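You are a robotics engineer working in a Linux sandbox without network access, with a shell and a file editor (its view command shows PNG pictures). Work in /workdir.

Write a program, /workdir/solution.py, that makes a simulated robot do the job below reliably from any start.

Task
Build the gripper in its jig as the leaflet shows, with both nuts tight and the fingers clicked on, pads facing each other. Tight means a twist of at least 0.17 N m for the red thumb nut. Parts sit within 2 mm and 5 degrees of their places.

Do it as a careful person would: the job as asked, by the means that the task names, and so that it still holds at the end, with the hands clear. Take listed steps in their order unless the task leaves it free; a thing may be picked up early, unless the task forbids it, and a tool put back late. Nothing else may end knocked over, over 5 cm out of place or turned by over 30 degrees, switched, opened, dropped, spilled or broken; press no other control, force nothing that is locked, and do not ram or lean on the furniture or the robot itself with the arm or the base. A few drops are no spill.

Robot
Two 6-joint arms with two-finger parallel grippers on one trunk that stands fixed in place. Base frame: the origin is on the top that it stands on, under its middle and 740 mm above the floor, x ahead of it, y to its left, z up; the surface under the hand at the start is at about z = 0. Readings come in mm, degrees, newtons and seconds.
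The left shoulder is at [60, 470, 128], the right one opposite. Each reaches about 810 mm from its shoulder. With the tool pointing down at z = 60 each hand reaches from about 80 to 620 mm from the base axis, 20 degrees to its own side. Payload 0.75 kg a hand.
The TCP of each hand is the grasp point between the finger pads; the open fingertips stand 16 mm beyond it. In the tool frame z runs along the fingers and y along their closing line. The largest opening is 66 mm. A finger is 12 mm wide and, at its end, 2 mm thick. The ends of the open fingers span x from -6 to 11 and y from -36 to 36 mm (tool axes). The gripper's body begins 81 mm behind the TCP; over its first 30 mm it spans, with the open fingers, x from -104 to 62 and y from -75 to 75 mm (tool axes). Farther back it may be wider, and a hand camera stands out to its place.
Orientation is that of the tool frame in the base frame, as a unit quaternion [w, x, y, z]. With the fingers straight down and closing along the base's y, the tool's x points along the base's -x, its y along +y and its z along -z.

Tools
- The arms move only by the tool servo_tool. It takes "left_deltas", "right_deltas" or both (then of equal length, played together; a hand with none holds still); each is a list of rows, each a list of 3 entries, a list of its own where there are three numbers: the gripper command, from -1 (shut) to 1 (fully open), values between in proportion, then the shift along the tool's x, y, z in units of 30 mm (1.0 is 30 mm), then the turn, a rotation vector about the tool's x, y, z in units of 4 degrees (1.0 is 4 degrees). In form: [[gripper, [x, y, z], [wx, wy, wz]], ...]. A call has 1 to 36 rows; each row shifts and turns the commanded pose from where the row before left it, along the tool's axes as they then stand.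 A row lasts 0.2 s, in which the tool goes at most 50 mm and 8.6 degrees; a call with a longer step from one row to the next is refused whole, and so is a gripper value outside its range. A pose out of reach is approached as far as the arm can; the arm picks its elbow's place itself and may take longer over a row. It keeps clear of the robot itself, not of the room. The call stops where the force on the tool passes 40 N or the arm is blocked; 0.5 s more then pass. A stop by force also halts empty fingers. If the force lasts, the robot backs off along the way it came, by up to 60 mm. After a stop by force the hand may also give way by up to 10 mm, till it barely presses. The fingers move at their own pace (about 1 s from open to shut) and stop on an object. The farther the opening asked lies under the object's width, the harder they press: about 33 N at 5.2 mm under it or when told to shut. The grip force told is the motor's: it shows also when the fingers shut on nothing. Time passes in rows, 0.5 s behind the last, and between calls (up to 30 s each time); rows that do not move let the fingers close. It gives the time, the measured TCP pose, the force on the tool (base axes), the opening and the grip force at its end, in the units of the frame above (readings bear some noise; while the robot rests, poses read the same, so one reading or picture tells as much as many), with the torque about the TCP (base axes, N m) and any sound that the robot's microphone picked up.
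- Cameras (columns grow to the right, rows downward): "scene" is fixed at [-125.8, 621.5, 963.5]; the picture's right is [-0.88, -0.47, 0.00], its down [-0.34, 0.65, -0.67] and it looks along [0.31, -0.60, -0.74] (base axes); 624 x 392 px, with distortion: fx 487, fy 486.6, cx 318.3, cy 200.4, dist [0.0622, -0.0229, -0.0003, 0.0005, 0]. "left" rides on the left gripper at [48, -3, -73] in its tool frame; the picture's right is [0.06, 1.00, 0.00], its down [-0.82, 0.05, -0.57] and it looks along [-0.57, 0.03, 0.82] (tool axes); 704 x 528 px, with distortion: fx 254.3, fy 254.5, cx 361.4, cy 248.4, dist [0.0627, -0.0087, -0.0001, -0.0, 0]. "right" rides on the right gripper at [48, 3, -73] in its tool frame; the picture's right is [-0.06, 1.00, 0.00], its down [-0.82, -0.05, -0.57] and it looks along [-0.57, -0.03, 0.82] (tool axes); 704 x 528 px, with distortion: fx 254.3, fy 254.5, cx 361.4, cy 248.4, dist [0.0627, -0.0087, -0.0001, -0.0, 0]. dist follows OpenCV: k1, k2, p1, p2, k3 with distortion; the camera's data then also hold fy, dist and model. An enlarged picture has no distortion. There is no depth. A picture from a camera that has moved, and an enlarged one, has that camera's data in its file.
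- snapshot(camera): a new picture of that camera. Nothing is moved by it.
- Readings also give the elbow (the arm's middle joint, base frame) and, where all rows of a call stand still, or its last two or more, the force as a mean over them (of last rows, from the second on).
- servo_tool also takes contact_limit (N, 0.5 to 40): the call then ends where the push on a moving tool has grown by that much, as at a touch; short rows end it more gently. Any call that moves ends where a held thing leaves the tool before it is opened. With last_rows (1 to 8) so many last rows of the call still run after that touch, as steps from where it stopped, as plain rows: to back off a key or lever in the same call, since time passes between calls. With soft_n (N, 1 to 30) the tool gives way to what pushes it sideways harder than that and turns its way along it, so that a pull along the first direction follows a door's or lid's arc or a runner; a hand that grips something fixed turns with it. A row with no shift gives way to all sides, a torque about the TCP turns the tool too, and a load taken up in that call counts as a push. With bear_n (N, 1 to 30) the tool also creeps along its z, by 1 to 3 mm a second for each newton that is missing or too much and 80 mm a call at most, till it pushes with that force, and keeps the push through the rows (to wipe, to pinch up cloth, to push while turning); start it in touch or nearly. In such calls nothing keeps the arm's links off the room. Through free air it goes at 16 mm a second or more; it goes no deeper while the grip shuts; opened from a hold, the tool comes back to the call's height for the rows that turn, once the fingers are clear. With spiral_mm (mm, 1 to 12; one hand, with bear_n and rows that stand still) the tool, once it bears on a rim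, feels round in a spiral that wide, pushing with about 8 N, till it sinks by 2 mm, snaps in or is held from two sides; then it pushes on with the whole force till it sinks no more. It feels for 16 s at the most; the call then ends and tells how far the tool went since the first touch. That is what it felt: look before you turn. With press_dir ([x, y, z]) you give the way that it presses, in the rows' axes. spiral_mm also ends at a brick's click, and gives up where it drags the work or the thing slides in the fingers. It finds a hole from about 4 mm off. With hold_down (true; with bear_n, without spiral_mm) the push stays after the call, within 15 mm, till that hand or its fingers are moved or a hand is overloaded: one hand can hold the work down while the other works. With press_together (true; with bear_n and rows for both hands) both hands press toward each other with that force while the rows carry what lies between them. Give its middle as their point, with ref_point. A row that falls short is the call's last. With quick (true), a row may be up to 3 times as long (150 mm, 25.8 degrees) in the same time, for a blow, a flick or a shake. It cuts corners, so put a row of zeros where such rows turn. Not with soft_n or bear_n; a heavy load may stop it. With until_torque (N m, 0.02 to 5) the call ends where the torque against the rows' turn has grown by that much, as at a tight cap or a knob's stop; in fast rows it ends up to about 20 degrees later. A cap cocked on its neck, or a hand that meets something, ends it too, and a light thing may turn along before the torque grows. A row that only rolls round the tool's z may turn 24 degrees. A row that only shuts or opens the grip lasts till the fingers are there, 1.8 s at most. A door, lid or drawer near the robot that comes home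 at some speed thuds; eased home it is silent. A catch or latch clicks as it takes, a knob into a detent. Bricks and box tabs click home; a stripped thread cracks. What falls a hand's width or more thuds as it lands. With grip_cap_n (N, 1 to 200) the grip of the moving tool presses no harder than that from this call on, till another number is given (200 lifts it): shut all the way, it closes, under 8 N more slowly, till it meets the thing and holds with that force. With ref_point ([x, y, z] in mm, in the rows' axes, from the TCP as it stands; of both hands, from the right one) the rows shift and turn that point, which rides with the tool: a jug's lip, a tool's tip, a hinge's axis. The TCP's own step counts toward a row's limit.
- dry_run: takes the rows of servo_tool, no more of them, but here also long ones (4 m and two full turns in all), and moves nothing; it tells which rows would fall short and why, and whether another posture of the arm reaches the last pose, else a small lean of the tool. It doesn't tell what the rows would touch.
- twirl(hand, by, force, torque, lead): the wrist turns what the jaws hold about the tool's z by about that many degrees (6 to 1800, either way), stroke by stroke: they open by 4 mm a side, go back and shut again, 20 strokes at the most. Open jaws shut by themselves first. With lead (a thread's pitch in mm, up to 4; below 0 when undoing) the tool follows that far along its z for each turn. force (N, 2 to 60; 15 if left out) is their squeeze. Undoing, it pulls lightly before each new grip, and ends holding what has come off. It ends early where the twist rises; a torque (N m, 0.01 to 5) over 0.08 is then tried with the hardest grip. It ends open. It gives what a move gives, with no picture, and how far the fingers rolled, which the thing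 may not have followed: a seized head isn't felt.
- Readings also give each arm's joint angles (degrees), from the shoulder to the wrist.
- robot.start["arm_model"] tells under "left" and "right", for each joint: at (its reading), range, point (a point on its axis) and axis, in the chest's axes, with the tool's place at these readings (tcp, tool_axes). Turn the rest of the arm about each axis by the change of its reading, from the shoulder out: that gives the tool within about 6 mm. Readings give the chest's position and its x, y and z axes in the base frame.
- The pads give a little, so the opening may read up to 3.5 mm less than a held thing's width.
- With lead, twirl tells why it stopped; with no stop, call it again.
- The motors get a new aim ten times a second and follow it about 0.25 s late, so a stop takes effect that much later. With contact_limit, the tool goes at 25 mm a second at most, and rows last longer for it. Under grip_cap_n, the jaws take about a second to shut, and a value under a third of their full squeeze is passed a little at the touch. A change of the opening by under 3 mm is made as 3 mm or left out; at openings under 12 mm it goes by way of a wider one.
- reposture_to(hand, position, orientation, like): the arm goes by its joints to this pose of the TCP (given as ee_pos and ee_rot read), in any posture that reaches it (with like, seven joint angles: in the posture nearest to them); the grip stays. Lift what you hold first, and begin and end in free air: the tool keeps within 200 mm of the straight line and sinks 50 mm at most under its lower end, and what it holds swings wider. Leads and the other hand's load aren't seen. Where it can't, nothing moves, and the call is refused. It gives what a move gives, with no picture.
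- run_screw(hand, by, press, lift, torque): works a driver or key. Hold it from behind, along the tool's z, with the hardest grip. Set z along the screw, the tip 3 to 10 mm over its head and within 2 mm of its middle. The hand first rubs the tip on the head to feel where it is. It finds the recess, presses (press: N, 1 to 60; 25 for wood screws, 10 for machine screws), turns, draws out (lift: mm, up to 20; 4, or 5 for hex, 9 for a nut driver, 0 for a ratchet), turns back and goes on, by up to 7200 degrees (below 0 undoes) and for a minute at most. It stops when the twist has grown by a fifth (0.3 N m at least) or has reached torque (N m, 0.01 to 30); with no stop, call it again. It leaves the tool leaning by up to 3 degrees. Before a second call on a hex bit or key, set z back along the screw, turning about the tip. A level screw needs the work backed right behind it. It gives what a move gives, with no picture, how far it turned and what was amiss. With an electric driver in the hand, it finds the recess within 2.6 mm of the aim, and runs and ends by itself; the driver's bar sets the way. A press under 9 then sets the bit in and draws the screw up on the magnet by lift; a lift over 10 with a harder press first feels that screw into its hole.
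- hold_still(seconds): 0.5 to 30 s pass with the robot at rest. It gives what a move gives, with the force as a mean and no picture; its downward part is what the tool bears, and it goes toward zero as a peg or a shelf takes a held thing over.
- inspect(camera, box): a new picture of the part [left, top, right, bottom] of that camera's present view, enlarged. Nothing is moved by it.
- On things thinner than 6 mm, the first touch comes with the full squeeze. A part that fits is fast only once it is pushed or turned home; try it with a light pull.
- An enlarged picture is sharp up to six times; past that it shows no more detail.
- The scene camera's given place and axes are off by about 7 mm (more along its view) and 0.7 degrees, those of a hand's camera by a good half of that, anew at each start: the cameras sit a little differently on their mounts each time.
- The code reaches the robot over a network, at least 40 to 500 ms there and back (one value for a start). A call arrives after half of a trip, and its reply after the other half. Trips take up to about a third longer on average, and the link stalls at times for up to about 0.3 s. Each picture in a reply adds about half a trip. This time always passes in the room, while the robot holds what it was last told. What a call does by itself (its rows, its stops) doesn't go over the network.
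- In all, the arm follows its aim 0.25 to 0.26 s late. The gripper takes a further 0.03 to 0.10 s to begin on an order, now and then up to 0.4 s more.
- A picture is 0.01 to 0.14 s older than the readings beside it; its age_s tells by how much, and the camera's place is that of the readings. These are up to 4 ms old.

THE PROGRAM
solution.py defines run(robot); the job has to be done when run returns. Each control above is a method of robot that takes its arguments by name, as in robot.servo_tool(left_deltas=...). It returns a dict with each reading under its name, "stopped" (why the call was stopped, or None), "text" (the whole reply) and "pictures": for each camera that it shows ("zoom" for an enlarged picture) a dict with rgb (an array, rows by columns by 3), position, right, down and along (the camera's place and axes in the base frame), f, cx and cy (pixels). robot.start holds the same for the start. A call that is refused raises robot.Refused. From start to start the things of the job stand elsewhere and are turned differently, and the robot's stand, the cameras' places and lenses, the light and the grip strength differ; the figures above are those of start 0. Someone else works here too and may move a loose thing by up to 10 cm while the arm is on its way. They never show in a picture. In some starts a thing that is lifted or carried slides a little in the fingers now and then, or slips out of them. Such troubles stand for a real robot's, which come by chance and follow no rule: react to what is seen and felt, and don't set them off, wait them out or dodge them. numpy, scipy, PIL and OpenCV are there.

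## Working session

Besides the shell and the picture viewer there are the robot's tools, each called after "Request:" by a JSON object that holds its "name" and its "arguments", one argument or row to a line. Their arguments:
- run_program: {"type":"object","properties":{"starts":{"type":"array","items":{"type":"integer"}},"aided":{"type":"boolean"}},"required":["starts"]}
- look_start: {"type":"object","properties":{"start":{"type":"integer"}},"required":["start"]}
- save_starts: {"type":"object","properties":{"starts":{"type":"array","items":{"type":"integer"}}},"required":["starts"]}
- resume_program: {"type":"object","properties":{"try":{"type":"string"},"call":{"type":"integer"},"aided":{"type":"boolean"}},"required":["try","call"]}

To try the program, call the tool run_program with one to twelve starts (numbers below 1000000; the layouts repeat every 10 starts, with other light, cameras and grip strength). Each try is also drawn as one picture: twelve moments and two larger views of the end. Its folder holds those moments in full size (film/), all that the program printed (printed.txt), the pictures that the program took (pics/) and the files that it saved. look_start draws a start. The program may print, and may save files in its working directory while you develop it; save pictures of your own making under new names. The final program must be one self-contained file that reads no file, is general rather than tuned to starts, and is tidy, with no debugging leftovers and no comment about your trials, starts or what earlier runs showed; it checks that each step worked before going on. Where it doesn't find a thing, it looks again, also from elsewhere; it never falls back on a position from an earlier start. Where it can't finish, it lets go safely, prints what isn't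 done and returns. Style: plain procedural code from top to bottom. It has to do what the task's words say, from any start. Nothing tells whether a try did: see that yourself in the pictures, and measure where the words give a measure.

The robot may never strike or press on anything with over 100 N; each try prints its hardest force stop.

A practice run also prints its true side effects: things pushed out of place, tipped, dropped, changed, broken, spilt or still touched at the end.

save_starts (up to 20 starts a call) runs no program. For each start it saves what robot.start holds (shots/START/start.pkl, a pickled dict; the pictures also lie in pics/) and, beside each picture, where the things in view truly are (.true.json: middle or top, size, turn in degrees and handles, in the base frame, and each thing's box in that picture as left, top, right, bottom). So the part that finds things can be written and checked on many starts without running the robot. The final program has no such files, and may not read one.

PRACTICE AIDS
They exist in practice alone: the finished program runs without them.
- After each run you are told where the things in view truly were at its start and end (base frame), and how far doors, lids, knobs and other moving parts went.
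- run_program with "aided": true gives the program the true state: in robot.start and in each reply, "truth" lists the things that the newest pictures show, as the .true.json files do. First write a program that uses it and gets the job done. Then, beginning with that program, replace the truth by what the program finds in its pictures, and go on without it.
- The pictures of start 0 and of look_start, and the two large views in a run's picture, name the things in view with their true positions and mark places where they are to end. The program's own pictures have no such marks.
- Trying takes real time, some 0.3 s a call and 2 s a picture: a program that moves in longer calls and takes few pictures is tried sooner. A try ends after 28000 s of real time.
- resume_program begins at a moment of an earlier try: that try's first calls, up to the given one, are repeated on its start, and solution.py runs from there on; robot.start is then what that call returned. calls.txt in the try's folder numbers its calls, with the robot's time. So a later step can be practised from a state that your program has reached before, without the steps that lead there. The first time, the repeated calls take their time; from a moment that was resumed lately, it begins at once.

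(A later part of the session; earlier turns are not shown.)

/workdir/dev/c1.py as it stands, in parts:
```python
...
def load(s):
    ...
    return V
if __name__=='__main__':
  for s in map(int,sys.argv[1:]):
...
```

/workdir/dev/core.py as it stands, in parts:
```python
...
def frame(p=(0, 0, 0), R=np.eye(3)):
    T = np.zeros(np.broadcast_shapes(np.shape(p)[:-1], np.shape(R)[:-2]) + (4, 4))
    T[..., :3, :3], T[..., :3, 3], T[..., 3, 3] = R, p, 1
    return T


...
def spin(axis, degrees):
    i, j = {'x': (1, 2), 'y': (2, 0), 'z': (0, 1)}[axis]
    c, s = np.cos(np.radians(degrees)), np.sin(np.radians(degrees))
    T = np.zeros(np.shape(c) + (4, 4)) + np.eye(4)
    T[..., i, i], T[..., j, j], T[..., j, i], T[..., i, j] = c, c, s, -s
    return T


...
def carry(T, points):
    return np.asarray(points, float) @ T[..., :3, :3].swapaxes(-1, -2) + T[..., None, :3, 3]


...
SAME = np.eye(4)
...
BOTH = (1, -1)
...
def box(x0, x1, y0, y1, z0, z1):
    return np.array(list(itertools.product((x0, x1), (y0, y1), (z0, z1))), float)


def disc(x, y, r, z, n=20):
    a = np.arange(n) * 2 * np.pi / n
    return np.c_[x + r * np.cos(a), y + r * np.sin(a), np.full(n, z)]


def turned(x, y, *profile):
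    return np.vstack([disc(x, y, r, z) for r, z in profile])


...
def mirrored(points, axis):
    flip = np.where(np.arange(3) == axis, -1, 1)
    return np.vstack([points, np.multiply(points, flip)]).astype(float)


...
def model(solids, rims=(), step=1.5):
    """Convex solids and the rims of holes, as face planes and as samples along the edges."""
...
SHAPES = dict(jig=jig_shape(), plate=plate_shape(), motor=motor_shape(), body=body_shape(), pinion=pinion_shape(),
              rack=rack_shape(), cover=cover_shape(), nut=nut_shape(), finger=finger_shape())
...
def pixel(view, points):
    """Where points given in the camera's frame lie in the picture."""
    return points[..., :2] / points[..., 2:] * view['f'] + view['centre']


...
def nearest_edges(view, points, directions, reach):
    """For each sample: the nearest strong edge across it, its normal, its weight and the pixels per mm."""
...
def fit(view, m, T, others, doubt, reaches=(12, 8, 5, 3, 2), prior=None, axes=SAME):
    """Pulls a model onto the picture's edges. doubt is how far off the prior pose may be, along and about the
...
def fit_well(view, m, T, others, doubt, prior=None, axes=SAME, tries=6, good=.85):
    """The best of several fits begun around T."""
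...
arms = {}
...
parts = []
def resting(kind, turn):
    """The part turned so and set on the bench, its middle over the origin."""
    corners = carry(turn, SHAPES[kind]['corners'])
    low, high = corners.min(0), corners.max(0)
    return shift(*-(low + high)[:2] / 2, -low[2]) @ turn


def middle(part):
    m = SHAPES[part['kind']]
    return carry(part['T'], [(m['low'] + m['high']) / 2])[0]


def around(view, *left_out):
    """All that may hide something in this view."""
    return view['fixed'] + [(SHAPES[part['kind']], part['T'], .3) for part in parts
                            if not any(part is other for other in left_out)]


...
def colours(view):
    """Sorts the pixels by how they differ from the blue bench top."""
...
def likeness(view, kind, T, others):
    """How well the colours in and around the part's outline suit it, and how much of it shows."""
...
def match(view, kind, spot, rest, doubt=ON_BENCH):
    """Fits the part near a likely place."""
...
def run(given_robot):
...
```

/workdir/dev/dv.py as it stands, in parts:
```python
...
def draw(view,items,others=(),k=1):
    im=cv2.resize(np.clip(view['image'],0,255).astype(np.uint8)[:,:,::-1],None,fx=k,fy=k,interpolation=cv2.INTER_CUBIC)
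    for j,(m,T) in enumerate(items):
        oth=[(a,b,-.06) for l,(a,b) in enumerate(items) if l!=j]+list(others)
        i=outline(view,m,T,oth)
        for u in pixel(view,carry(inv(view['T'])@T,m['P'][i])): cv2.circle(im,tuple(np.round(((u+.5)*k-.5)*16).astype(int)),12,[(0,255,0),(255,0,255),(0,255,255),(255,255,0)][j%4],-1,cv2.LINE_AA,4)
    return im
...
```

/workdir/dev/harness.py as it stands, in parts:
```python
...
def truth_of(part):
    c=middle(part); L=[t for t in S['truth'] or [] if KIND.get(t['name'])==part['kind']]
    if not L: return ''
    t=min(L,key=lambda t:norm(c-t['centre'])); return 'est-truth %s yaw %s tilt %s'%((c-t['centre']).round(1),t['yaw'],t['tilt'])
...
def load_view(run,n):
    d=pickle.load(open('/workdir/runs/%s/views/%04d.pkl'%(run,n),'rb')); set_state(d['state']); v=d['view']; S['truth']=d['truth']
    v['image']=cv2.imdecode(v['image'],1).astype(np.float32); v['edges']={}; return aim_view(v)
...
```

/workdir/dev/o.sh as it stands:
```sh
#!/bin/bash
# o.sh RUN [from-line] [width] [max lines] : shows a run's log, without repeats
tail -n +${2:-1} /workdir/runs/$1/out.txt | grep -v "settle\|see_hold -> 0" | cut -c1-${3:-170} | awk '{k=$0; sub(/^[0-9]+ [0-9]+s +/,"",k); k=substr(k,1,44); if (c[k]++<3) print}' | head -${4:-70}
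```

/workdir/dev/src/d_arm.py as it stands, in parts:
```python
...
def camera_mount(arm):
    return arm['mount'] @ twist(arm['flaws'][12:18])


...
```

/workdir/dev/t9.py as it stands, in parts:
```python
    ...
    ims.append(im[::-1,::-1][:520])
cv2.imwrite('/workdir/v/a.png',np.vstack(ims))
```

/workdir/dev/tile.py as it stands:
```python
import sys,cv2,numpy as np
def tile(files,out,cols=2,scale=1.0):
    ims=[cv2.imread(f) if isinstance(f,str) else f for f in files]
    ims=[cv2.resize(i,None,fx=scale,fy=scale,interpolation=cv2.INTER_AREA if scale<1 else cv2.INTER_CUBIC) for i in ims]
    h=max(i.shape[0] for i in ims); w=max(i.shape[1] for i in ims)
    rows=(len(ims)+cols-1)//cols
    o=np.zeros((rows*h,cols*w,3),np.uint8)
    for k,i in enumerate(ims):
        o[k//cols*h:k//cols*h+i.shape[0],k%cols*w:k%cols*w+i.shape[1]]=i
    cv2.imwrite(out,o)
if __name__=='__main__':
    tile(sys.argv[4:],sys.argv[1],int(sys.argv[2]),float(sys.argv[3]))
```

```bash
cd /workdir; grep -h "calibrate_on_jig" runs/033*/out.txt | cut -c1-170; grep -h "seek ->" runs/033*/out.txt | awk '{k=$5; for(i=1;i<=NF;i++) if($i=="est-truth") s[k]=s[k]" "$(i-1)} END{for(k in s) print k, s[k]}'; cat > dev/show.py <<'EOF'
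from harness import *
def raw(run,n):
    d=pickle.load(open('/workdir/runs/%s/views/%04d.pkl'%(run,n),'rb')); im=cv2.imdecode(d['view']['image'],1)[:,:,::-1].copy()
    cv2.putText(im,'%s %d %s'%(run[-2:],n,d['view']['hand']),(5,20),0,.7,(0,0,255),2); return im
if __name__=='__main__':
    from tile import tile
    ims=[]
    for a in sys.argv[3:]:
        if '_' in a: run=a
        elif a[0]=='f':
            import glob; ims.append(sorted(glob.glob('/workdir/runs/%s/fits/%04d_*'%(run,int(a[1:]))))[0])
        else: ims.append(raw(run,int(a)))
    tile(ims,'/workdir/v/a.png',int(sys.argv[1]),float(sys.argv[2]))
EOF
ls runs/033_start16/views runs/033_start18/views | tr '\n' ' '
```

```text
70 120s  calibrate_on_jig -> [[-0.8, 0.1, -0.6, 0.8, -0.4, 0.9, 1.3, -1.5, 2.1], [-1.1, -0.5, 0.2, 2.0, 0.5, -2.4, -2.1, 1.4, 8.3]] cpu 24
70 112s  calibrate_on_jig -> [[-1.2, 0.0, -0.1, 3.3, -0.1, 0.6, -2.6, -0.0, -0.3], [-0.1, 0.6, -0.2, 0.2, 0.2, 2.3, 1.0, -2.1, -3.2]] cpu 21
68 114s  calibrate_on_jig -> [[-1.0, 0.3, -0.2, 3.5, 0.2, 1.4, -0.6, -1.8, -2.5], [-0.1, -0.1, 0.1, 0.5, -0.9, 0.9, -8.0, 0.8, -6.7]] cpu 21
66 98s  calibrate_on_jig -> [[-0.9, 0.1, -0.3, 1.0, -1.2, 0.6, -0.7, 2.1, -2.2], [-0.1, 0.3, -0.2, -1.9, 2.1, -1.8, -0.8, -4.1, 5.0]] cpu 24
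70 120s  calibrate_on_jig -> [[0.4, -0.6, 0.2, -2.0, 0.1, 0.8, -1.3, 0.4, -5.8], [0.6, 0.3, -0.0, -2.7, 1.5, 2.3, -1.6, -0.4, -2.7]] cpu 23
64 96s  calibrate_on_jig -> [[0.7, 0.0, 0.4, -1.1, -0.9, -0.9, -0.6, 1.0, 0.8], [0.2, -0.5, 0.0, 0.8, -1.6, -2.0, -6.9, -1.2, -2.9]] cpu 24
64 115s  calibrate_on_jig -> [[-1.2, 0.3, -0.2, 3.7, -0.3, -0.5, 2.7, -2.1, -6.6], [-0.5, -0.2, -0.4, 1.8, -0.2, 1.5, 1.9, 1.6, 16.5]] cpu 23
64 109s  calibrate_on_jig -> [[-0.1, 0.4, -0.3, -0.0, -0.2, -0.2, -0.3, -1.9, 1.1], [-0.0, -0.3, 0.1, -0.5, 0.8, 0.5, 0.5, -1.4, -6.5]] cpu 24
68 113s  calibrate_on_jig -> [[0.6, -0.7, 0.2, -1.7, 0.8, 1.4, -0.4, -0.6, -4.5], [0.1, -0.5, -0.0, 0.5, 0.5, -0.5, -1.5, -2.9, -2.3]] cpu 22
70 118s  calibrate_on_jig -> [[1.2, 0.1, 0.0, -2.0, 1.5, 0.1, 4.0, 6.8, 5.0], [1.1, 0.1, 0.1, -1.5, -1.2, -1.3, -2.0, -0.6, 1.2]] cpu 27
pinion  0.69 0.74 0.74 0.70 0.73 0.74 0.64 0.68 0.70
finger  0.80 0.86 0.84 0.89 0.86 0.88 0.81 0.88 0.81 0.79 0.83 0.79 0.82 0.80 0.85 0.80 0.82 0.80 0.82 0.81
nut  0.84 0.91 0.93 0.89 0.88 0.91 0.90 0.88 0.94 0.96 0.96 0.86 0.80 0.91 0.92 0.89 0.90 0.90 0.91
body  0.86 0.94 0.93 0.84 0.80 0.86 0.92 0.93 0.88 0.81
motor  0.91 0.83 0.93 0.80 0.83 0.85 0.85 0.94 0.84 0.75 0.81
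plate  0.79 0.90 0.87 0.87 0.79 0.78 0.84 0.83 0.83 0.93 0.86 0.80
rack  0.77 0.75 0.80 0.80 0.77 0.72 0.78 0.81 0.84 0.85 0.82 0.89 0.69 0.71 0.71 0.82 0.77
cover  0.77 0.61 0.78 0.89 0.76 0.82 0.85 0.83 0.77 0.79
runs/033_start16/views: 0003.pkl 0006.pkl 0009.pkl 0012.pkl 0017.pkl 0020.pkl 0023.pkl 0026.pkl 0029.pkl 0034.pkl 0039.pkl 0042.pkl 0045.pkl 0050.pkl 0053.pkl 0056.pkl 0059.pkl 0064.pkl 0069.pkl 0072.pkl 0075.pkl 0078.pkl 0083.pkl 0086.pkl 0091.pkl 0096.pkl 0099.pkl 0102.pkl 0105.pkl 0108.pkl 0111.pkl  runs/033_start18/views: 0003.pkl 0006.pkl 0009.pkl 0012.pkl 0017.pkl 0020.pkl 0023.pkl 0026.pkl 0029.pkl 0034.pkl 0041.pkl 0044.pkl 0047.pkl 0052.pkl 0055.pkl 0058.pkl 0061.pkl 0068.pkl 0073.pkl 0078.pkl 0081.pkl 0084.pkl 0087.pkl 0090.pkl 0093.pkl 0096.pkl 0099.pkl 0104.pkl 0107.pkl 0110.pkl 0113.pkl 0116.pkl 0119.pkl 0122.pkl 0125.pkl 
```

```bash
cd /workdir/dev; cat > t12.py <<'EOF'
from harness import *
from tile import tile
ims=[]
for run,n in (('033_start16',78),('033_start16',83),('033_start16',75),('033_start18',73),('033_start18',78),('033_start13',101)):
    v=load_view(run,n)
    im=draw(v,[(m,T) for m,T,_ in v['fixed'][:2]]+[(SHAPES[p['kind']],p['T']) for p in parts if p is arms[v['hand']]['held']])
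    for m,T,_ in v['fixed'][:2]:
        for u in pixel(v,carry(inv(v['T'])@T,m['corners'][:4])): cv2.circle(im,tuple(u.round().astype(int)),2,(0,0,255),-1)
    cv2.putText(im,'%s %d %s'%(run[-2:],n,v['hand']),(5,20),0,.7,(0,0,255),2); ims.append(im)
tile(ims,'/workdir/v/a.png',3,.75)
EOF
OPENBLAS_NUM_THREADS=1 python t12.py
```

```text
(no output)
```

View /workdir/v/a.png

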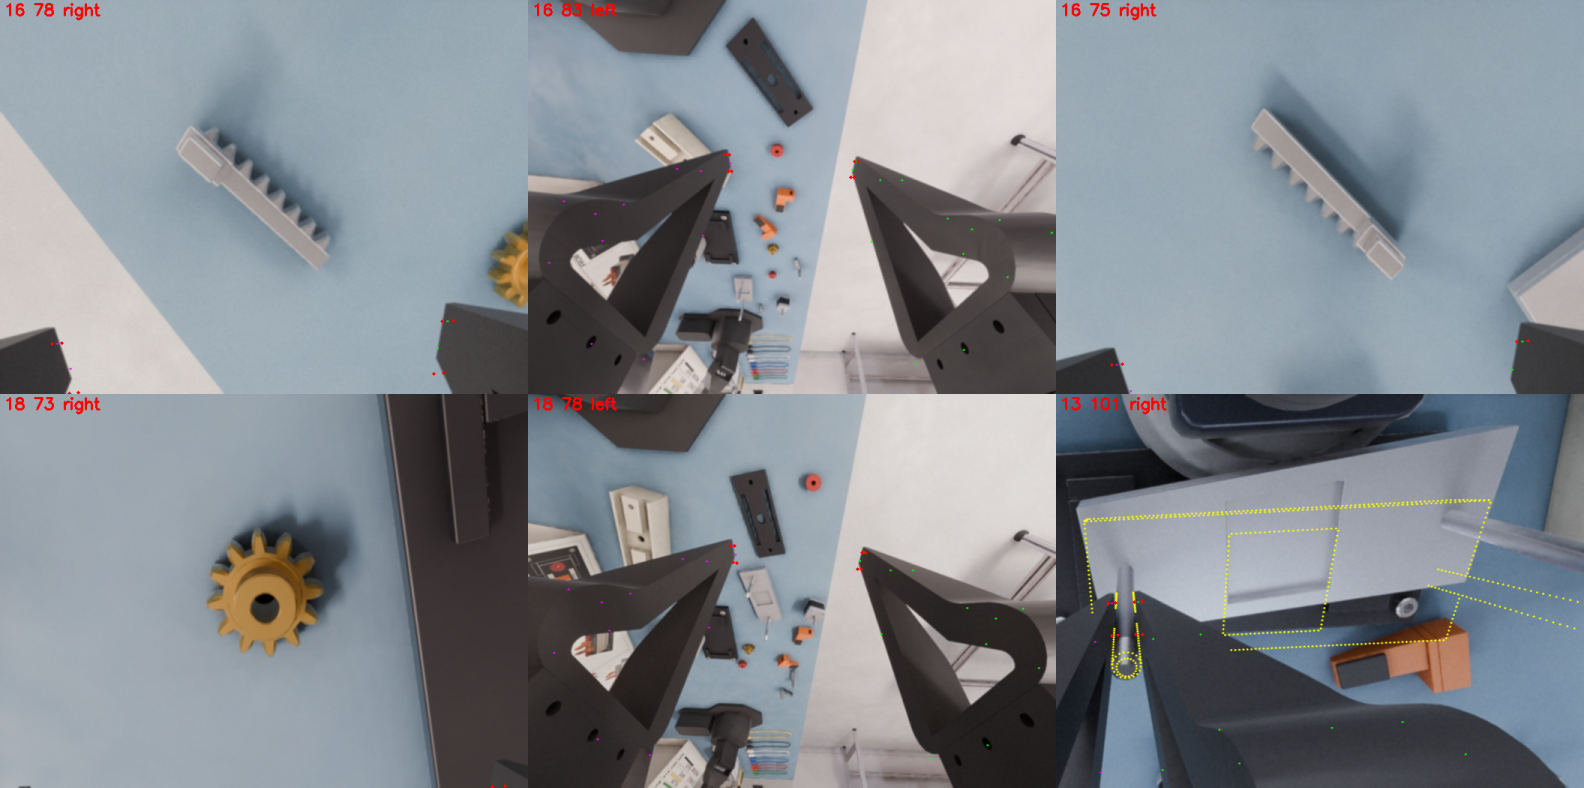

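```bash
cd /workdir/dev; cat > t13.py <<'EOF'
from harness import *
from tile import tile
import glob
ims=[]
for run in ('033_start12','033_start15'):
  k=0
  for f in sorted(glob.glob('/workdir/runs/%s/views/*.pkl'%run))[25:]:
    n=int(f[-8:-4]); v=load_view(run,n)
    if arms[v['hand']]['held'] or v['gap']>35: continue
    im=draw(v,[])
    for m,T,_ in v['fixed'][:2]:
        for u in pixel(v,carry(inv(v['T'])@T,m['corners'][:4])): cv2.circle(im,tuple(u.round().astype(int)),2,(0,0,255),-1)
    cv2.putText(im,'%s %d %s %.1f'%(run[-2:],n,v['hand'],v['gap']),(5,20),0,.7,(0,0,255),2); ims.append(im); k+=1
    if k==2: break
tile(ims,'/workdir/v/a.png',2,.9)
EOF
OPENBLAS_NUM_THREADS=1 python t13.py
```

```text
(no output)
```

View /workdir/v/a.png

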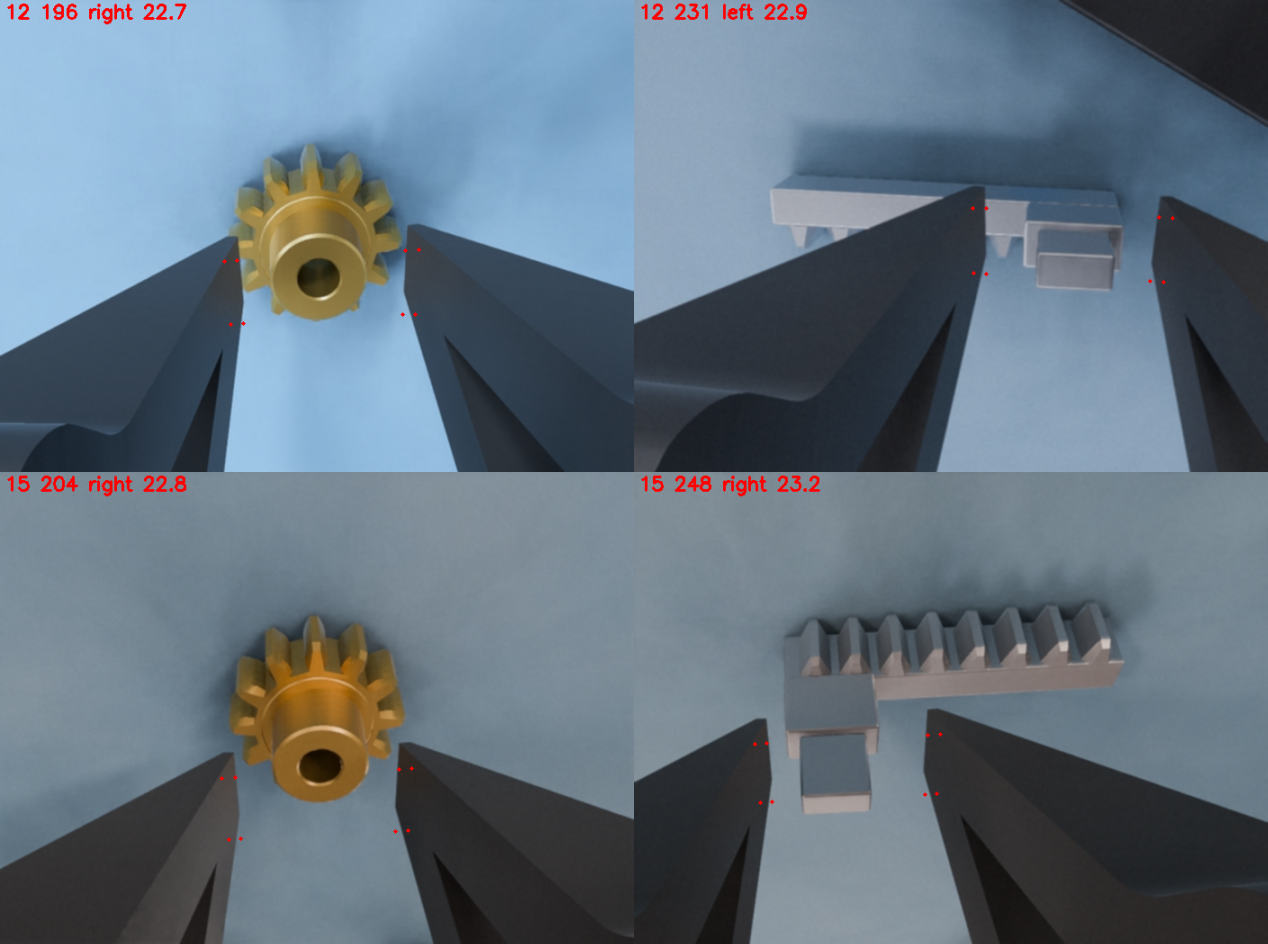

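```bash
cd /workdir/dev; cat > t14.py <<'EOF'
from harness import *
import glob
# tip model: corners A(+x inner) B(-x inner) C(+x outer); lines from B and C going back
def segs(th,gap,s):
    xa,xb,L,y0,t,bx,by,cx,cy=th
    A=np.array([xa,y0,L]);B=np.array([xb,y0,L]);C=np.array([xa,y0+t,L])
    out=[]
    for P0,P1,ts in ((A,B,np.linspace(.15,.85,6)),(A,C,[.5]),(B,B+np.array([bx,by,-1])*22,np.linspace(.1,1,8)),(C,C+np.array([cx,cy,-1])*22,np.linspace(.1,1,8))):
        for u in ts: out.append(np.r_[P0+u*(P1-P0),(P1-P0)/norm(P1-P0)])
    out=np.array(out); out[:,1]+=gap/2; return out*[1,s,1,1,s,1]
th=np.array([8.5,-1.5,16.5,0,1.6,-.3,.11,.22,.39])
V=[]
for k,run in enumerate(sorted(glob.glob('/workdir/runs/033_*'))):
    fs=sorted(glob.glob(run+'/views/*.pkl'))[18:]
    cnt={}
    for f in fs:
        d=pickle.load(open(f,'rb')); v=d['view']; a=d['state']['arms'][v['hand']]
        if a['held'] is not None or not a['flaws'].any(): continue
        M=camera_mount(a); u=pixel(v,carry(inv(M),[(3,s*v['gap']/2,16) for s in BOTH]))
        if not ((u>30).all() and (u<v['size']-50).all()): continue
        key=(v['hand'],v['gap']>60)
        cnt[key]=cnt.get(key,0)+1
        if cnt[key]>5: continue
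        v['image']=cv2.imdecode(v['image'],1).astype(np.uint8); V.append((2*k+(v['hand']=='right'),v,M))
print(len(V))
off=np.zeros((20,3))
def pts(th,off,i,v,M):
    S_=np.vstack([segs(th,v['gap'],s) for s in BOTH]); B=inv(M)
    return carry(B,S_[:,:3]-off[i]),S_[:,3:]@B[:3,:3].T
for reach in (2.,1.,.6,.4):
    obs=[]
    for i,v,M in V:
        Pp,D=pts(th,off,i,v,M); k=v['f']/100
        found,n,w,sc=nearest_edges(dict(v,image=v['image'].astype(np.float32)),Pp,D,max(2,reach*k)); u=pixel(v,Pp)
        w=w*((u>3).all(1)&(u<v['size']-4).all(1)); obs.append((found,n,w/k))
    def res(x):
        t=x[:9].copy(); o=x[9:].reshape(20,3)
        return np.concatenate([((f-pixel(v,pts(t,o,i,v,M)[0]))*n).sum(1)*w/.15 for (i,v,M),(f,n,w) in zip(V,obs)]+[o.ravel()/2,o.mean(0)*30,(t[5:]-[-.3,.11,.22,.39])*3])
    r=least_squares(res,np.r_[th,off.ravel()],loss='cauchy',max_nfev=8); th=r.x[:9]; off=r.x[9:].reshape(20,3)
    print(th,np.median(np.abs(r.fun))*.15)
print(off.T)
EOF
time OPENBLAS_NUM_THREADS=1 python t14.py
```

```text
154
[ 8.49 -1.5  16.5  -0.01  1.6  -0.33  0.09  0.21  0.39] 0.17311671938705406
[ 8.43 -1.64 16.28 -0.09  1.6  -0.29  0.07  0.19  0.47] 0.08282678605830936
[ 8.47 -1.54 16.13 -0.11  1.61 -0.35  0.1   0.19  0.45] 0.052444476099568434
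[ 8.49 -1.49 16.02 -0.13  1.61 -0.36  0.1   0.19  0.46] 0.04028381752927337
[[ 0.26 -0.17 -0.13  0.07  0.24 -0.13 -0.    0.31 -0.04 -0.12  0.01 -0.14  0.12  0.1   0.03 -0.05 -0.18 -0.18  0.15 -0.16]
 [ 0.04 -0.01  0.08  0.06  0.17 -0.23 -0.09  0.09  0.18 -0.17  0.23  0.05  0.01  0.15  0.24 -0.08  0.53 -0.01  0.29  0.13]
 [-0.46 -0.49 -0.42  0.34 -0.07 -0.51 -0.02  0.06  0.47 -0.08  0.19 -1.18  0.43  0.36  1.07 -0.16  0.31 -0.93  0.85  0.24]]
real	7m20.326s
user	7m17.544s
sys	0m0.794s
```

```bash
cd /workdir/dev; cat > t15.py <<'EOF'
from harness import *
from tile import tile
ims=[]
for run,n,kind,xy,ck in (('033_start16',78,'rack',(276,-84),None),('033_start16',75,'rack',(167,-346),None),('033_start18',73,'pinion',(148,-44),None),('033_start16',72,'pinion',(210,-19),None)):
    v=load_view(run,n); parts[:]=[p for p in parts if norm(middle(p)[:2]-xy)>20]
    best=None
    for yaw in range(0,180,30):
        for p in match(v,kind,frame((*xy,0))@spin('z',yaw),resting(kind,SAME)):
            if best is None or p['score']>best['score']: best=p
        if kind=='pinion': break
    lk=likeness(v,kind,best['T'],around(v)); print(run,n,best['score'],lk,best['score']/lk,truth_of(best))
    im=draw(v,[(SHAPES[kind],best['T'])]); L=colours(v); c=np.zeros_like(im)
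    for k,col in dict(bench=(255,0,0),light=(255,255,255),dark=(60,60,60),brass=(0,255,255),orange=(0,128,255),red=(0,0,255)).items(): c[L[k]]=col
    u=pixel(v,carry(inv(v['T']),[middle(best)]))[0].astype(int); x,y=np.clip(u-[150,130],0,[400,260])
    ims+= [cv2.resize(im[y:y+260,x:x+300],None,fx=2,fy=2,interpolation=cv2.INTER_CUBIC),cv2.resize(c,(600,450))]
tile(ims,'/workdir/v/a.png',4,.7)
EOF
time OPENBLAS_NUM_THREADS=1 python t15.py
```

```text
033_start16 78 0.6015354649888726 1 0.6015354649888726 est-truth [ 3.7  1.7 -0. ] yaw 107.0 tilt 0
033_start16 75 0.6241747521182287 0.9649289920332526 0.6468608128386705 est-truth [3.6 3.  0.3] yaw -86.0 tilt 0
033_start18 73 0.6110491398718466 0.878222756961155 0.6957792143603883 est-truth [-2.3 -0.7  0.1] yaw -8.0 tilt 0
033_start16 72 0.6250486367663537 1 0.6250486367663537 est-truth [2.6 3.4 0.4] yaw -134.0 tilt 0
real	0m10.930s
user	0m10.141s
sys	0m0.351s
```

View /workdir/v/a.png

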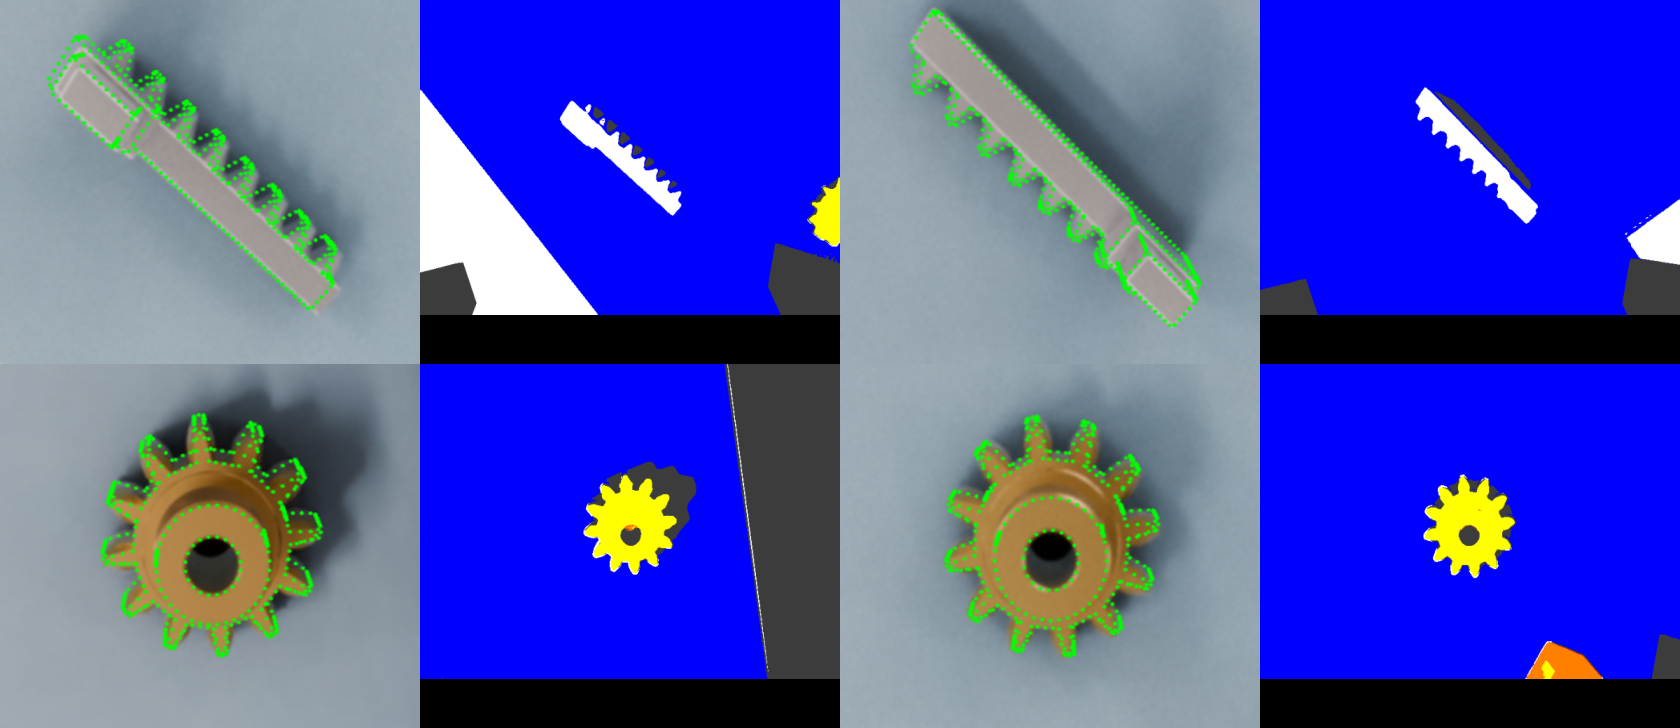

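```bash
cd /workdir; cat > dev/qstat.py <<'EOF'
import sys,glob,re,collections,numpy as np
Q=collections.defaultdict(list)
for d in sorted(glob.glob('/workdir/runs/%s*'%sys.argv[1])):
    kind={int(f.split('/')[-1][:4]):f.split('_')[-1][:-4] for f in sorted(glob.glob(d+'/fits/*'),reverse=True)}
    for l in open(d+'/out.txt'):
        m=re.match(r'(\d+) \d+s +(measure|see_hold|anchor) -> (?:[\d.]+ )?q ([\d.]+)',l)
        if m: Q[(m[2],kind.get(int(m[1])) if m[2]!='anchor' else '')].append((float(m[3]),d[-2:]+':'+m[1]))
for k in sorted(Q,key=str):
    v=sorted(Q[k]); print(k,len(v),'median %.2f'%np.median([a for a,_ in v]),' '.join('%.2f(%s)'%x for x in v[:5]))
EOF
python dev/qstat.py 033; cat dev/pfit.py | head -50
```

```text
('anchor', '') 161 median 0.75 0.00(10:190) 0.00(11:270) 0.00(14:246) 0.00(19:176) 0.63(19:296)
('measure', 'body') 21 median 0.94 0.90(12:185) 0.90(17:209) 0.91(14:230) 0.92(12:154) 0.92(17:179)
('measure', 'cover') 25 median 0.81 0.74(12:312) 0.74(12:344) 0.75(10:338) 0.76(15:343) 0.77(10:372)
('measure', 'finger') 91 median 0.93 0.83(19:796) 0.84(14:934) 0.85(19:801) 0.85(19:874) 0.86(10:760)
('measure', 'motor') 22 median 0.95 0.01(10:119) 0.86(11:247) 0.90(11:221) 0.93(12:143) 0.93(14:220)
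('measure', 'nut') 56 median 0.92 0.28(15:474) 0.36(15:466) 0.82(17:445) 0.83(12:387) 0.83(12:515)
('measure', 'pinion') 21 median 0.84 0.79(10:256) 0.80(10:219) 0.81(12:220) 0.81(17:247) 0.82(12:191)
('measure', 'plate') 27 median 0.88 0.77(13:85) 0.77(17:109) 0.80(12:88) 0.81(13:90) 0.81(17:114)
('measure', 'rack') 38 median 0.89 0.69(15:274) 0.83(10:259) 0.84(19:276) 0.85(19:281) 0.86(10:294)
('see_hold', 'body') 22 median 0.89 0.87(12:170) 0.87(17:190) 0.87(17:195) 0.88(10:189) 0.88(11:269)
('see_hold', 'cover') 25 median 0.89 0.83(14:459) 0.83(14:465) 0.85(12:335) 0.85(15:334) 0.86(10:363)
('see_hold', 'finger') 102 median 0.91 0.80(17:722) 0.81(17:712) 0.83(15:622) 0.83(19:725) 0.83(19:727)
('see_hold', 'motor') 23 median 0.92 0.87(19:140) 0.87(19:147) 0.89(14:203) 0.90(10:156) 0.90(10:159)
('see_hold', 'nut') 54 median 0.97 0.92(19:597) 0.94(19:600) 0.95(10:405) 0.95(14:507) 0.95(14:649)
('see_hold', 'pinion') 22 median 0.86 0.83(10:233) 0.84(10:238) 0.85(10:247) 0.85(14:291) 0.85(14:296)
('see_hold', 'plate') 23 median 0.88 0.81(17:119) 0.85(13:95) 0.86(11:196) 0.86(17:123) 0.86(19:104)
('see_hold', 'rack') 42 median 0.87 0.83(14:374) 0.84(10:275) 0.84(17:277) 0.84(19:263) 0.85(14:344)
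from shapes import *
import pickle,inspect,sys
from xlib import pose
from tile import tile
CAMT={'right':frame((48.5,3.3,-72.3),Rotation.from_rotvec([-26.95,-28.6,90.2],degrees=True).as_matrix())}
def logs(*names): return sum([pickle.load(open(f'../runs/{n}/log.pkl','rb')) for n in names],[])
def jaws(l,v):
    C=inv(frame(*pose(l['read'],l['hand'])))@v['T']; g=l['read'][l['hand']+'_finger_gap']
    return [(JAW[s],inv(C)@shift(0,s*g/2,0),2.) for s in(1,-1)]
def pfit(fn,views,free,p=None,reach=(10,8,6,5,4,3,3,2,2),step=1.,prior=2.):
    p=dict({k:v.default for k,v in inspect.signature(fn).parameters.items()},**(p or {}))
    def V(p):
        S,R=fn(**p); return np.vstack(list(S)+[r[0] for r in R])
    for R in reach:
        m=model(*fn(**p),step=step); a,b,t=m['abt']
        V0=V(p); dV=np.array([(V(dict(p,**{k:p[k]+.01}))-V0)/.01 for k in free]); dP=dV[:,a]*(1-t)+dV[:,b]*t
        ms=[]
        for w in views:
            i=outline(w['v'],m,w['T'],w['oth']); P=carry(w['T'],m['P'][i])
            ms.append((i,)+match(w['v'],P,m['D'][i]@w['T'][:3,:3].T,R))
        x=np.zeros(len(free))
        for it in range(4):
            n=len(free)+6*len(views); A=np.zeros((n,n)); B=np.zeros(n); A[:len(free),:len(free)]+=np.eye(len(free))/prior**2; B[:len(free)]-=x/prior**2
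            for j,(w,(i,q,nn,wt,L)) in enumerate(zip(views,ms)):
                v,T=w['v'],w['T']; Pm=m['P'][i]+np.einsum('k,kij->ij',x,dP[:,i]); P=carry(T,Pm); e=((q-pixel(v,P))*nn).sum(1)
                G=np.c_[nn,-(nn*P[:,:2]).sum(1)/P[:,2]]*v['f']/P[:,2:]@T[:3,:3]
                J=np.c_[np.einsum('kij,ij->ik',dP[:,i],G),G,np.cross(Pm,G)*np.pi/180]
                w0=np.minimum(m['len'][i]*L/5,1); s=max(.5,R/4); W=wt*w0/(1+(e/s)**2)**2/s**2/4
                ix=np.r_[:len(free),len(free)+6*j+np.arange(6)]
                A[np.ix_(ix,ix)]+=J.T@(J*W[:,None]); B[ix]+=J.T@(W*e); A[ix[-6:],ix[-6:]]+=1/np.array([9,9,9,4,4,4.])
                w['q']=(w0*(wt>.3)*(np.abs(e)<1.2)).sum()/w0.sum()
            d=np.linalg.solve(A,B); x+=d[:len(free)]
            for j,w in enumerate(views): w['T']=w['T']@twist(d[len(free)+6*j:][:6])
        for k,dx in zip(free,x): p[k]+=dx
    sd=np.sqrt(np.diag(np.linalg.inv(A)))
    print(fn.__name__,', '.join(f'{k}={p[k]:.2f}({s:.2f})' for k,s in zip(free,sd)),'q',np.array([w['q'] for w in views]))
    return p
def show(fn,p,views,out='../v/a.png',cols=3,scale=.8):
    m=model(*fn(**p),step=1.)
    tile([draw(w['v'],[(m,w['T'])],w['oth']) for w in views],out,cols,scale)
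def setup(L,tag,fn,Tw,yaws=(0,),span=20,local=np.eye(4),p={},fitit=True):
    m=model(*fn(**p)); out=[]
    for l in L:
        if l['tag']!=tag or l['box'] is None: continue
        v=view(l['pic']); oth=jaws(l,v); T=inv(v['T'])@(Tw(l) if callable(Tw) else Tw)
        T,s=search(v,m,T,span,yaws,oth,local); T,s=search(v,m,T,span/4,(-4,-2,0,2,4),oth,local)
        T=T@local
        if fitit: T,q=fit(v,m,T,oth,reach=(16,12,8,8,5),sig=[10,10,10,3,3,3])
        out.append(dict(v=v,T=T,oth=oth,l=l))
    return out
```

```bash
cd /workdir/dev; cat > t16.py <<'EOF'
from harness import *
import glob
def pinion(root=9.7,w0=1.3,w1=1.3,r1=11.8,w2=.59,r2=13.6,zc=8.7,t0=.8,t2=.4,r3=12.9,hub=6.7,hole=3.3,top=20,zt=10):
    tooth = mirrored([(9.1, w0, 0),(r1,w1,0), (r2, w2, 0), (9.1, w0, zc),(r1,w1,zc), (r2, w2, zc), (9.1, t0, zt), (r3, t2, zt)], 1)
    teeth = [carry(spin('z', 30 * k), tooth) for k in range(12)]
    return model([turned(0, 0, (root, 0), (root, zt)), turned(0, 0, (hub, 9), (hub, top))] + teeth, [(disc(0, 0, hole, top), 1)], step=1)
def rack(w0=2.6,w1=.7,y1=-4.7,zc=8.1,t0=1.2,t1=.4,y2=-3.7,x0=-25.8,yb=-.7,h=9.6,py=-1.9,ph=20.5,ty0=-1,ty1=4,th=32,dx=0,x1=27,px=13):
    tooth = mirrored([(w0, yb+.3, 0), (w1, y1, 0), (w0, yb+.3, zc), (w1, y1, zc), (t0, yb+.3, h), (t1, y2, h)], 0)
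    teeth = [tooth + [(k - 3.5) * 6.283+dx, 0, 0] for k in range(8)]
    return model([box(x0, x1, yb, 5, 0, h), box(px, x1, py, 5, h-.01, ph), box(15, 25, ty0, ty1, 19, th)] + teeth, step=1)
kind=sys.argv[1]; fn=globals()[kind]
V=[]
rng=np.random.default_rng(0)
fs=[f for f in sorted(glob.glob('/workdir/runs/033_*/fits/*_%s.jpg'%kind))]
for f in rng.permutation(fs)[:40]:
    run=f.split('/')[3]; n=int(f.split('/')[-1][:4]); v=load_view(run,n)
    c=[p for p in parts if p['kind']==kind]; p=min(c,key=lambda p:norm(pixel(v,carry(inv(v['T']),[middle(p)]))[0]-v['size']/2))
    oth=[(m,T.copy(),g) for m,T,g in around(v,p)][:2]
    if p['T'][2,3]>30 and not arms[v['hand']]['held']: continue
    T,q,_=fit_well(v,SHAPES[kind],p['T'],oth,(3,3,2,1,1,3))
    if q>.7: V.append([v,T,oth])
    if len(V)==9: break
for run,n,k,xy in (('033_start16',78,'rack',(276,-84)),('033_start16',75,'rack',(167,-346)),('033_start18',73,'pinion',(148,-44)),('033_start16',72,'pinion',(210,-19))):
    if k!=kind: continue
    v=load_view(run,n); parts[:]=[]
    c=[p for yaw in range(0,180,30) for p in match(v,kind,frame((*xy,0))@spin('z',yaw),resting(kind,SAME))]
    V.append([v,max(c,key=lambda p:p['score'])['T'],v['fixed'][:2]])
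import inspect
p={k:v.default for k,v in inspect.signature(fn).parameters.items()}
def score(p,keep=False):
    m=fn(**p); qs=[]
    for w in V:
        T,q,_=fit(w[0],m,w[1],w[2],(2,2,1,.5,.5,2),(3,2)); qs.append(q)
        if keep: w[1]=T
    return np.array(qs)
best=score(p,True); print(best,flush=True); t0=time.time()
for step in (.3,.3,.15):
    for k in p:
        for s in (step,-step):
            q=score(dict(p,**{k:p[k]+s}))
            if q.mean()>best.mean()+.001: p[k]+=s; best=score(p,True); break
    print({k:round(v,2) for k,v in p.items()},best,round(time.time()-t0),flush=True)
EOF
(OPENBLAS_NUM_THREADS=1 timeout 400 python t16.py pinion > o1 2>&1 &  OPENBLAS_NUM_THREADS=1 timeout 400 python t16.py rack > o2 2>&1; wait); cat o1 o2
```

```text
[0.89 0.85 0.87 0.87 0.87 0.86 0.88 0.87 0.85 0.76 0.66]
{'root': 10.0, 'w0': 1.6, 'w1': 1.3, 'r1': 12.1, 'w2': 0.59, 'r2': 13.6, 'zc': 8.7, 't0': 1.1, 't2': 0.7, 'r3': 12.9, 'hub': 6.7, 'hole': 3.3, 'top': 19.7, 'zt': 10} [0.93 0.9  0.92 0.92 0.92 0.92 0.93 0.92 0.89 0.84 0.81] 9
{'root': 10.0, 'w0': 1.6, 'w1': 1.3, 'r1': 12.1, 'w2': 0.59, 'r2': 13.6, 'zc': 8.4, 't0': 1.1, 't2': 0.7, 'r3': 12.9, 'hub': 6.7, 'hole': 3.3, 'top': 19.7, 'zt': 10} [0.94 0.91 0.92 0.92 0.92 0.92 0.94 0.93 0.89 0.83 0.8 ] 20
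{'root': 10.0, 'w0': 1.6, 'w1': 1.3, 'r1': 12.1, 'w2': 0.59, 'r2': 13.6, 'zc': 8.4, 't0': 1.1, 't2': 0.7, 'r3': 13.05, 'hub': 6.7, 'hole': 3.3, 'top': 19.7, 'zt': 10} [0.94 0.91 0.92 0.92 0.92 0.92 0.94 0.93 0.89 0.84 0.81] 30
[0.89 0.91 0.85 0.9  0.88 0.87 0.92 0.88 0.92 0.6  0.72]
{'w0': 2.6, 'w1': 0.7, 'y1': -4.7, 'zc': 8.4, 't0': 1.5, 't1': 0.4, 'y2': -4.0, 'x0': -25.8, 'yb': -0.7, 'h': 9.9, 'py': -1.9, 'ph': 20.5, 'ty0': -1, 'ty1': 4, 'th': 32, 'dx': 0, 'x1': 27, 'px': 13} [0.91 0.93 0.88 0.91 0.88 0.9  0.93 0.91 0.95 0.58 0.73] 11
{'w0': 2.6, 'w1': 0.7, 'y1': -4.7, 'zc': 8.4, 't0': 1.5, 't1': 0.4, 'y2': -4.0, 'x0': -25.8, 'yb': -0.7, 'h': 9.9, 'py': -1.9, 'ph': 20.5, 'ty0': -1, 'ty1': 4, 'th': 32, 'dx': 0, 'x1': 27, 'px': 13} [0.91 0.93 0.88 0.91 0.88 0.9  0.93 0.91 0.95 0.58 0.73] 23
{'w0': 2.6, 'w1': 0.55, 'y1': -4.7, 'zc': 8.4, 't0': 1.5, 't1': 0.4, 'y2': -4.0, 'x0': -25.8, 'yb': -0.7, 'h': 9.9, 'py': -2.05, 'ph': 20.5, 'ty0': -1, 'ty1': 4, 'th': 31.85, 'dx': 0, 'x1': 27, 'px': 13} [0.91 0.93 0.88 0.91 0.89 0.9  0.93 0.92 0.94 0.61 0.74] 35
```

```bash
cd /workdir; dev/o.sh 033_start11 1 200 200 | sed -n '1,75p' | cut -c1-185
```

```text
70 112s  calibrate_on_jig -> [[-1.2, 0.0, -0.1, 3.3, -0.1, 0.6, -2.6, -0.0, -0.3], [-0.1, 0.6, -0.2, 0.2, 0.2, 2.3, 1.0, -2.1, -3.2]] cpu 21
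70 112s  seek -> body [291.0, -359.0, 22.0] 0.94 est-truth [-1.1  0.6 -0.1] yaw -180.0 tilt 0 cpu 5
70 112s   confirm ('plate', [51.0, 167.0, 36.0], np.float64(0.75))
73 135s   confirm -> 0.9 
73 135s  seek -> plate [51.0, 167.0, 36.0] 0.90 est-truth [ 0.   2.2 -0.5] yaw 151.0 tilt 0 cpu 5
73 135s   confirm ('cover', [120.0, -261.0, 4.0], np.float64(0.75))
78 148s   confirm -> 0.61 
78 148s  seek -> cover [120.0, -261.0, 4.0] 0.61 est-truth [-0.3  2.2  0.4] yaw 85.0 tilt 0 cpu 6
78 148s  seek -> finger [47.0, -284.0, 6.0] 0.84 est-truth [-1.8  0.8  0.1] yaw 68.0 tilt 103 
78 148s  seek -> finger [288.0, -187.0, 6.0] 0.89 est-truth [-1.1 -0.   0. ] yaw 169.0 tilt 103 
78 148s   confirm ('motor', [-1.0, -189.0, 27.0], np.float64(0.73))
86 166s   confirm ('motor', [39.0, 392.0, 27.0], np.float64(0.33))
92 176s   confirm ('motor', [400.0, 150.0, 28.0], np.float64(0.43))
98 186s   confirm ('motor', [399.0, -229.0, 28.0], np.float64(0.33))
114 216s   confirm ('motor', [71.0, -17.0, 27.0], np.float64(0.31))
127 240s   confirm ('motor', [-5.0, -248.0, 27.0], np.float64(0.69))
132 250s   confirm -> 0.93 
132 250s  seek -> motor [-7.0, -249.0, 28.0] 0.93 est-truth [-1.5  2.3 -0.4] yaw -56.0 tilt 0 cpu 15
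132 250s   confirm ('pinion', [81.0, 43.0, 10.0], np.float64(0.72))
137 260s   confirm -> 0.74 
137 260s  seek -> pinion [80.0, 45.0, 10.0] 0.74 est-truth [0.3 1.7 0.1] yaw 143.0 tilt 0 
137 260s  seek -> nut [175.0, 87.0, 7.0] 0.93 est-truth [-0.2  0.7 -0. ] yaw 144.0 tilt 0 
137 260s  seek -> nut [271.0, 141.0, 7.0] 0.89 est-truth [ 0.   2.9 -0. ] yaw -46.0 tilt 0 
137 260s  seek -> rack [76.0, -46.0, 16.0] 0.80 est-truth [-0.1  2.  -0. ] yaw -20.0 tilt 0 cpu 4
137 260s   confirm ('rack', [55.0, 266.0, 16.0], np.float64(0.65))
140 276s   confirm -> 0.8 
140 276s  seek -> rack [55.0, 265.0, 16.0] 0.80 est-truth [1.2 2.4 0. ] yaw 134.0 tilt 0 cpu 7
140 276s CHECKPOINT survey 140
140 276s  plan -> plate left grip [0.0, 0.0, 4.5, 0.0, 180.0, 0.0] w 48.0 c 1.0 lean 0/0 last True to [174.8, -48.4, 10.0, -0.0, -0.0, -90.1] cpu 4
140 276s  pick 
143 286s   measure -> q 0.89 d [-0.2, -0.3, 0.1, 0.1, -0.1, -0.1] est-truth [-0.2  1.9 -0.4] yaw 151.0 tilt 0 
148 293s   measure -> q 0.85 d [-0.0, 0.3, 0.1, -0.0, 0.0, -0.0] est-truth [-0.2  2.1 -0.3] yaw 151.0 tilt 0 
158 313s      ! servo_tool stopped in row 5 (left hand): the held thing left the tool; the commanded pose is now the measured one []
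158 313s   pick TROUBLE the arm was stopped: stopped in row 5 (left hand): the held thing left the tool; the commanded pose is now the measured one
158 313s  PRINT Trying again: the arm was stopped: stopped in row 5 (left hand): the held thing left the tool; the commanded pose is now the measured one
158 313s  recover 
160 315s  recover 
164 322s  seek -> plate [53.0, 171.0, 36.0] 0.87 est-truth [-0.   2.5 -0.3] yaw 150.0 tilt 0 
164 322s  plan -> plate left grip [0.0, 0.0, 4.5, 180.0, 0.0, 0.0] w 48.0 c 1.0 lean 0/0 last True to [174.8, -48.4, 10.0, 0.0, 0.0, 89.9] 
164 322s  pick 
167 331s   measure -> q 0.90 d [0.4, -0.2, -0.2, -0.1, -0.2, -0.0] est-truth [ 0.3  2.3 -0.5] yaw 150.0 tilt 0 
172 339s   measure -> q 0.87 d [0.2, 0.1, 0.3, -0.0, 0.0, -0.0] est-truth [ 0.5  2.4 -0.2] yaw 150.0 tilt 0 
176 348s      ! servo_tool stopped in row 6 (left hand): the held thing left the tool; the commanded pose is now the measured one []
176 348s   pick TROUBLE the arm was stopped: stopped in row 6 (left hand): the held thing left the tool; the commanded pose is now the measured one
176 348s  PRINT Trying again: the arm was stopped: stopped in row 6 (left hand): the held thing left the tool; the commanded pose is now the measured one
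176 348s  recover 
182 356s  seek -> plate [54.0, 175.0, 36.0] 0.87 est-truth [ 0.7  2.1 -0.3] yaw 149.0 tilt 0 
182 356s  plan -> plate left grip [-0.0, 0.0, 7.0, 180.0, 0.0, 0.0] w 48.0 c 1.6 lean 0/0 last True to [174.8, -48.4, 10.0, 0.0, 0.0, 89.9] cpu 3
182 356s  pick 
185 366s   measure -> q 0.90 d [0.1, -0.1, 0.0, -0.1, -0.2, -0.0] est-truth [ 0.7  2.  -0.3] yaw 149.0 tilt 0 
190 374s   measure -> q 0.86 d [-0.1, -0.1, 0.0, 0.0, 0.0, -0.0] est-truth [ 0.7  1.9 -0.3] yaw 149.0 tilt 0 
196 384s  insert 
200 388s   anchor -> q 0.92 fix [-0.1, -0.1, -0.0, -0.0, 0.0, 0.1] 
205 397s   press: short by [-0.3, -0.5, 0.3] F [-2.0, 9.0, 1.0] rel [0.55, 0.35, 10.92, 0.18, -0.73, 0.01]
210 403s  anchor -> q 0.88 fix [0.5, 0.0, 0.4, 0.0, 0.0, -0.0] 
211 403s  measure -> q 0.89 d [0.7, -0.0, -1.2, -0.7, -0.4, 0.0] est-truth [0.  2.  0.8] yaw 90.0 tilt 0 
211 403s  misfit -> plate off [0.5, -0.3, 0.8, -0.1, -0.1, -0.0] est-truth [0.  2.  0.8] yaw 90.0 tilt 0 
211 403s CHECKPOINT plate0 211
211 403s  plan -> motor right grip [0.0, 0.0, 21.0, 180.0, 0.0, 0.0] w 35.0 c 0.7 lean 0/0 last True to [174.8, -48.4, 19.0, -0.0, -0.0, -90.1] cpu 6
216 421s   measure -> q 0.96 d [-0.3, 0.2, -0.1, -0.1, 0.1, -0.0] est-truth [-1.8  2.5 -0.6] yaw -56.0 tilt 0 
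221 428s   measure -> q 0.90 d [0.0, 0.4, 0.2, 0.0, -0.1, -0.1] est-truth [-1.8  2.9 -0.4] yaw -56.0 tilt 0 
228 440s  insert 
231 444s   see_hold -> 1.07 q 0.90 d [-0.1, -0.1, 0.8, 0.5, -0.0, -0.1] gap 34.8 est-truth [-0.   2.3  0.5] yaw -90.0 tilt 0 
232 444s   anchor -> q 0.83 fix [-0.6, 0.7, -0.5, -0.4, 0.0, 0.0] 
241 460s   press: short by [0.1, 0.5, 1.4] F [-2.0, -5.0, -0.0] rel [-0.84, 0.07, 19.49, -1.57, 1.08, -179.95]
246 466s  anchor -> q 0.86 fix [-0.0, 0.7, -0.2, -0.5, -0.0, 0.0] 
247 466s  measure -> q 0.86 d [0.4, 0.6, -2.1, -0.3, -0.8, 0.0] est-truth [ 0.   1.8 -1.7] yaw -90.0 tilt 0 
247 466s  misfit -> motor off [0.4, 0.3, -1.2, 0.1, -1.4, 0.1] est-truth [ 0.   1.8 -1.7] yaw -90.0 tilt 0 
247 466s CHECKPOINT motor0 247
247 466s  plan -> body right grip [0.0, 0.0, 20.0, 0.0, 180.0, 0.0] w 48.0 c 0.4 lean 0/0 last True to [174.8, -48.4, 22.5, 0.0, 0.0, 89.9] 
250 474s   measure -> q 0.97 d [0.9, 0.4, -0.5, -0.0, 0.2, 0.2] est-truth [-0.1  1.  -0.5] yaw -180.0 tilt 0 
255 481s   measure -> q 0.96 d [0.4, 0.3, -0.1, 0.0, -0.1, -0.0] est-truth [ 0.2  1.3 -0.6] yaw -180.0 tilt 0 
266 500s  insert 
270 505s   anchor -> q 0.00 fix [0.0, 0.0, 0.0, 0.0, 0.0, 0.0] 
280 522s   press: short by [0.1, 0.0, 1.5] F [-0.0, -3.0, 0.0] rel [-0.15, -0.17, 78.54, 0.66, 0.73, -0.0]
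```

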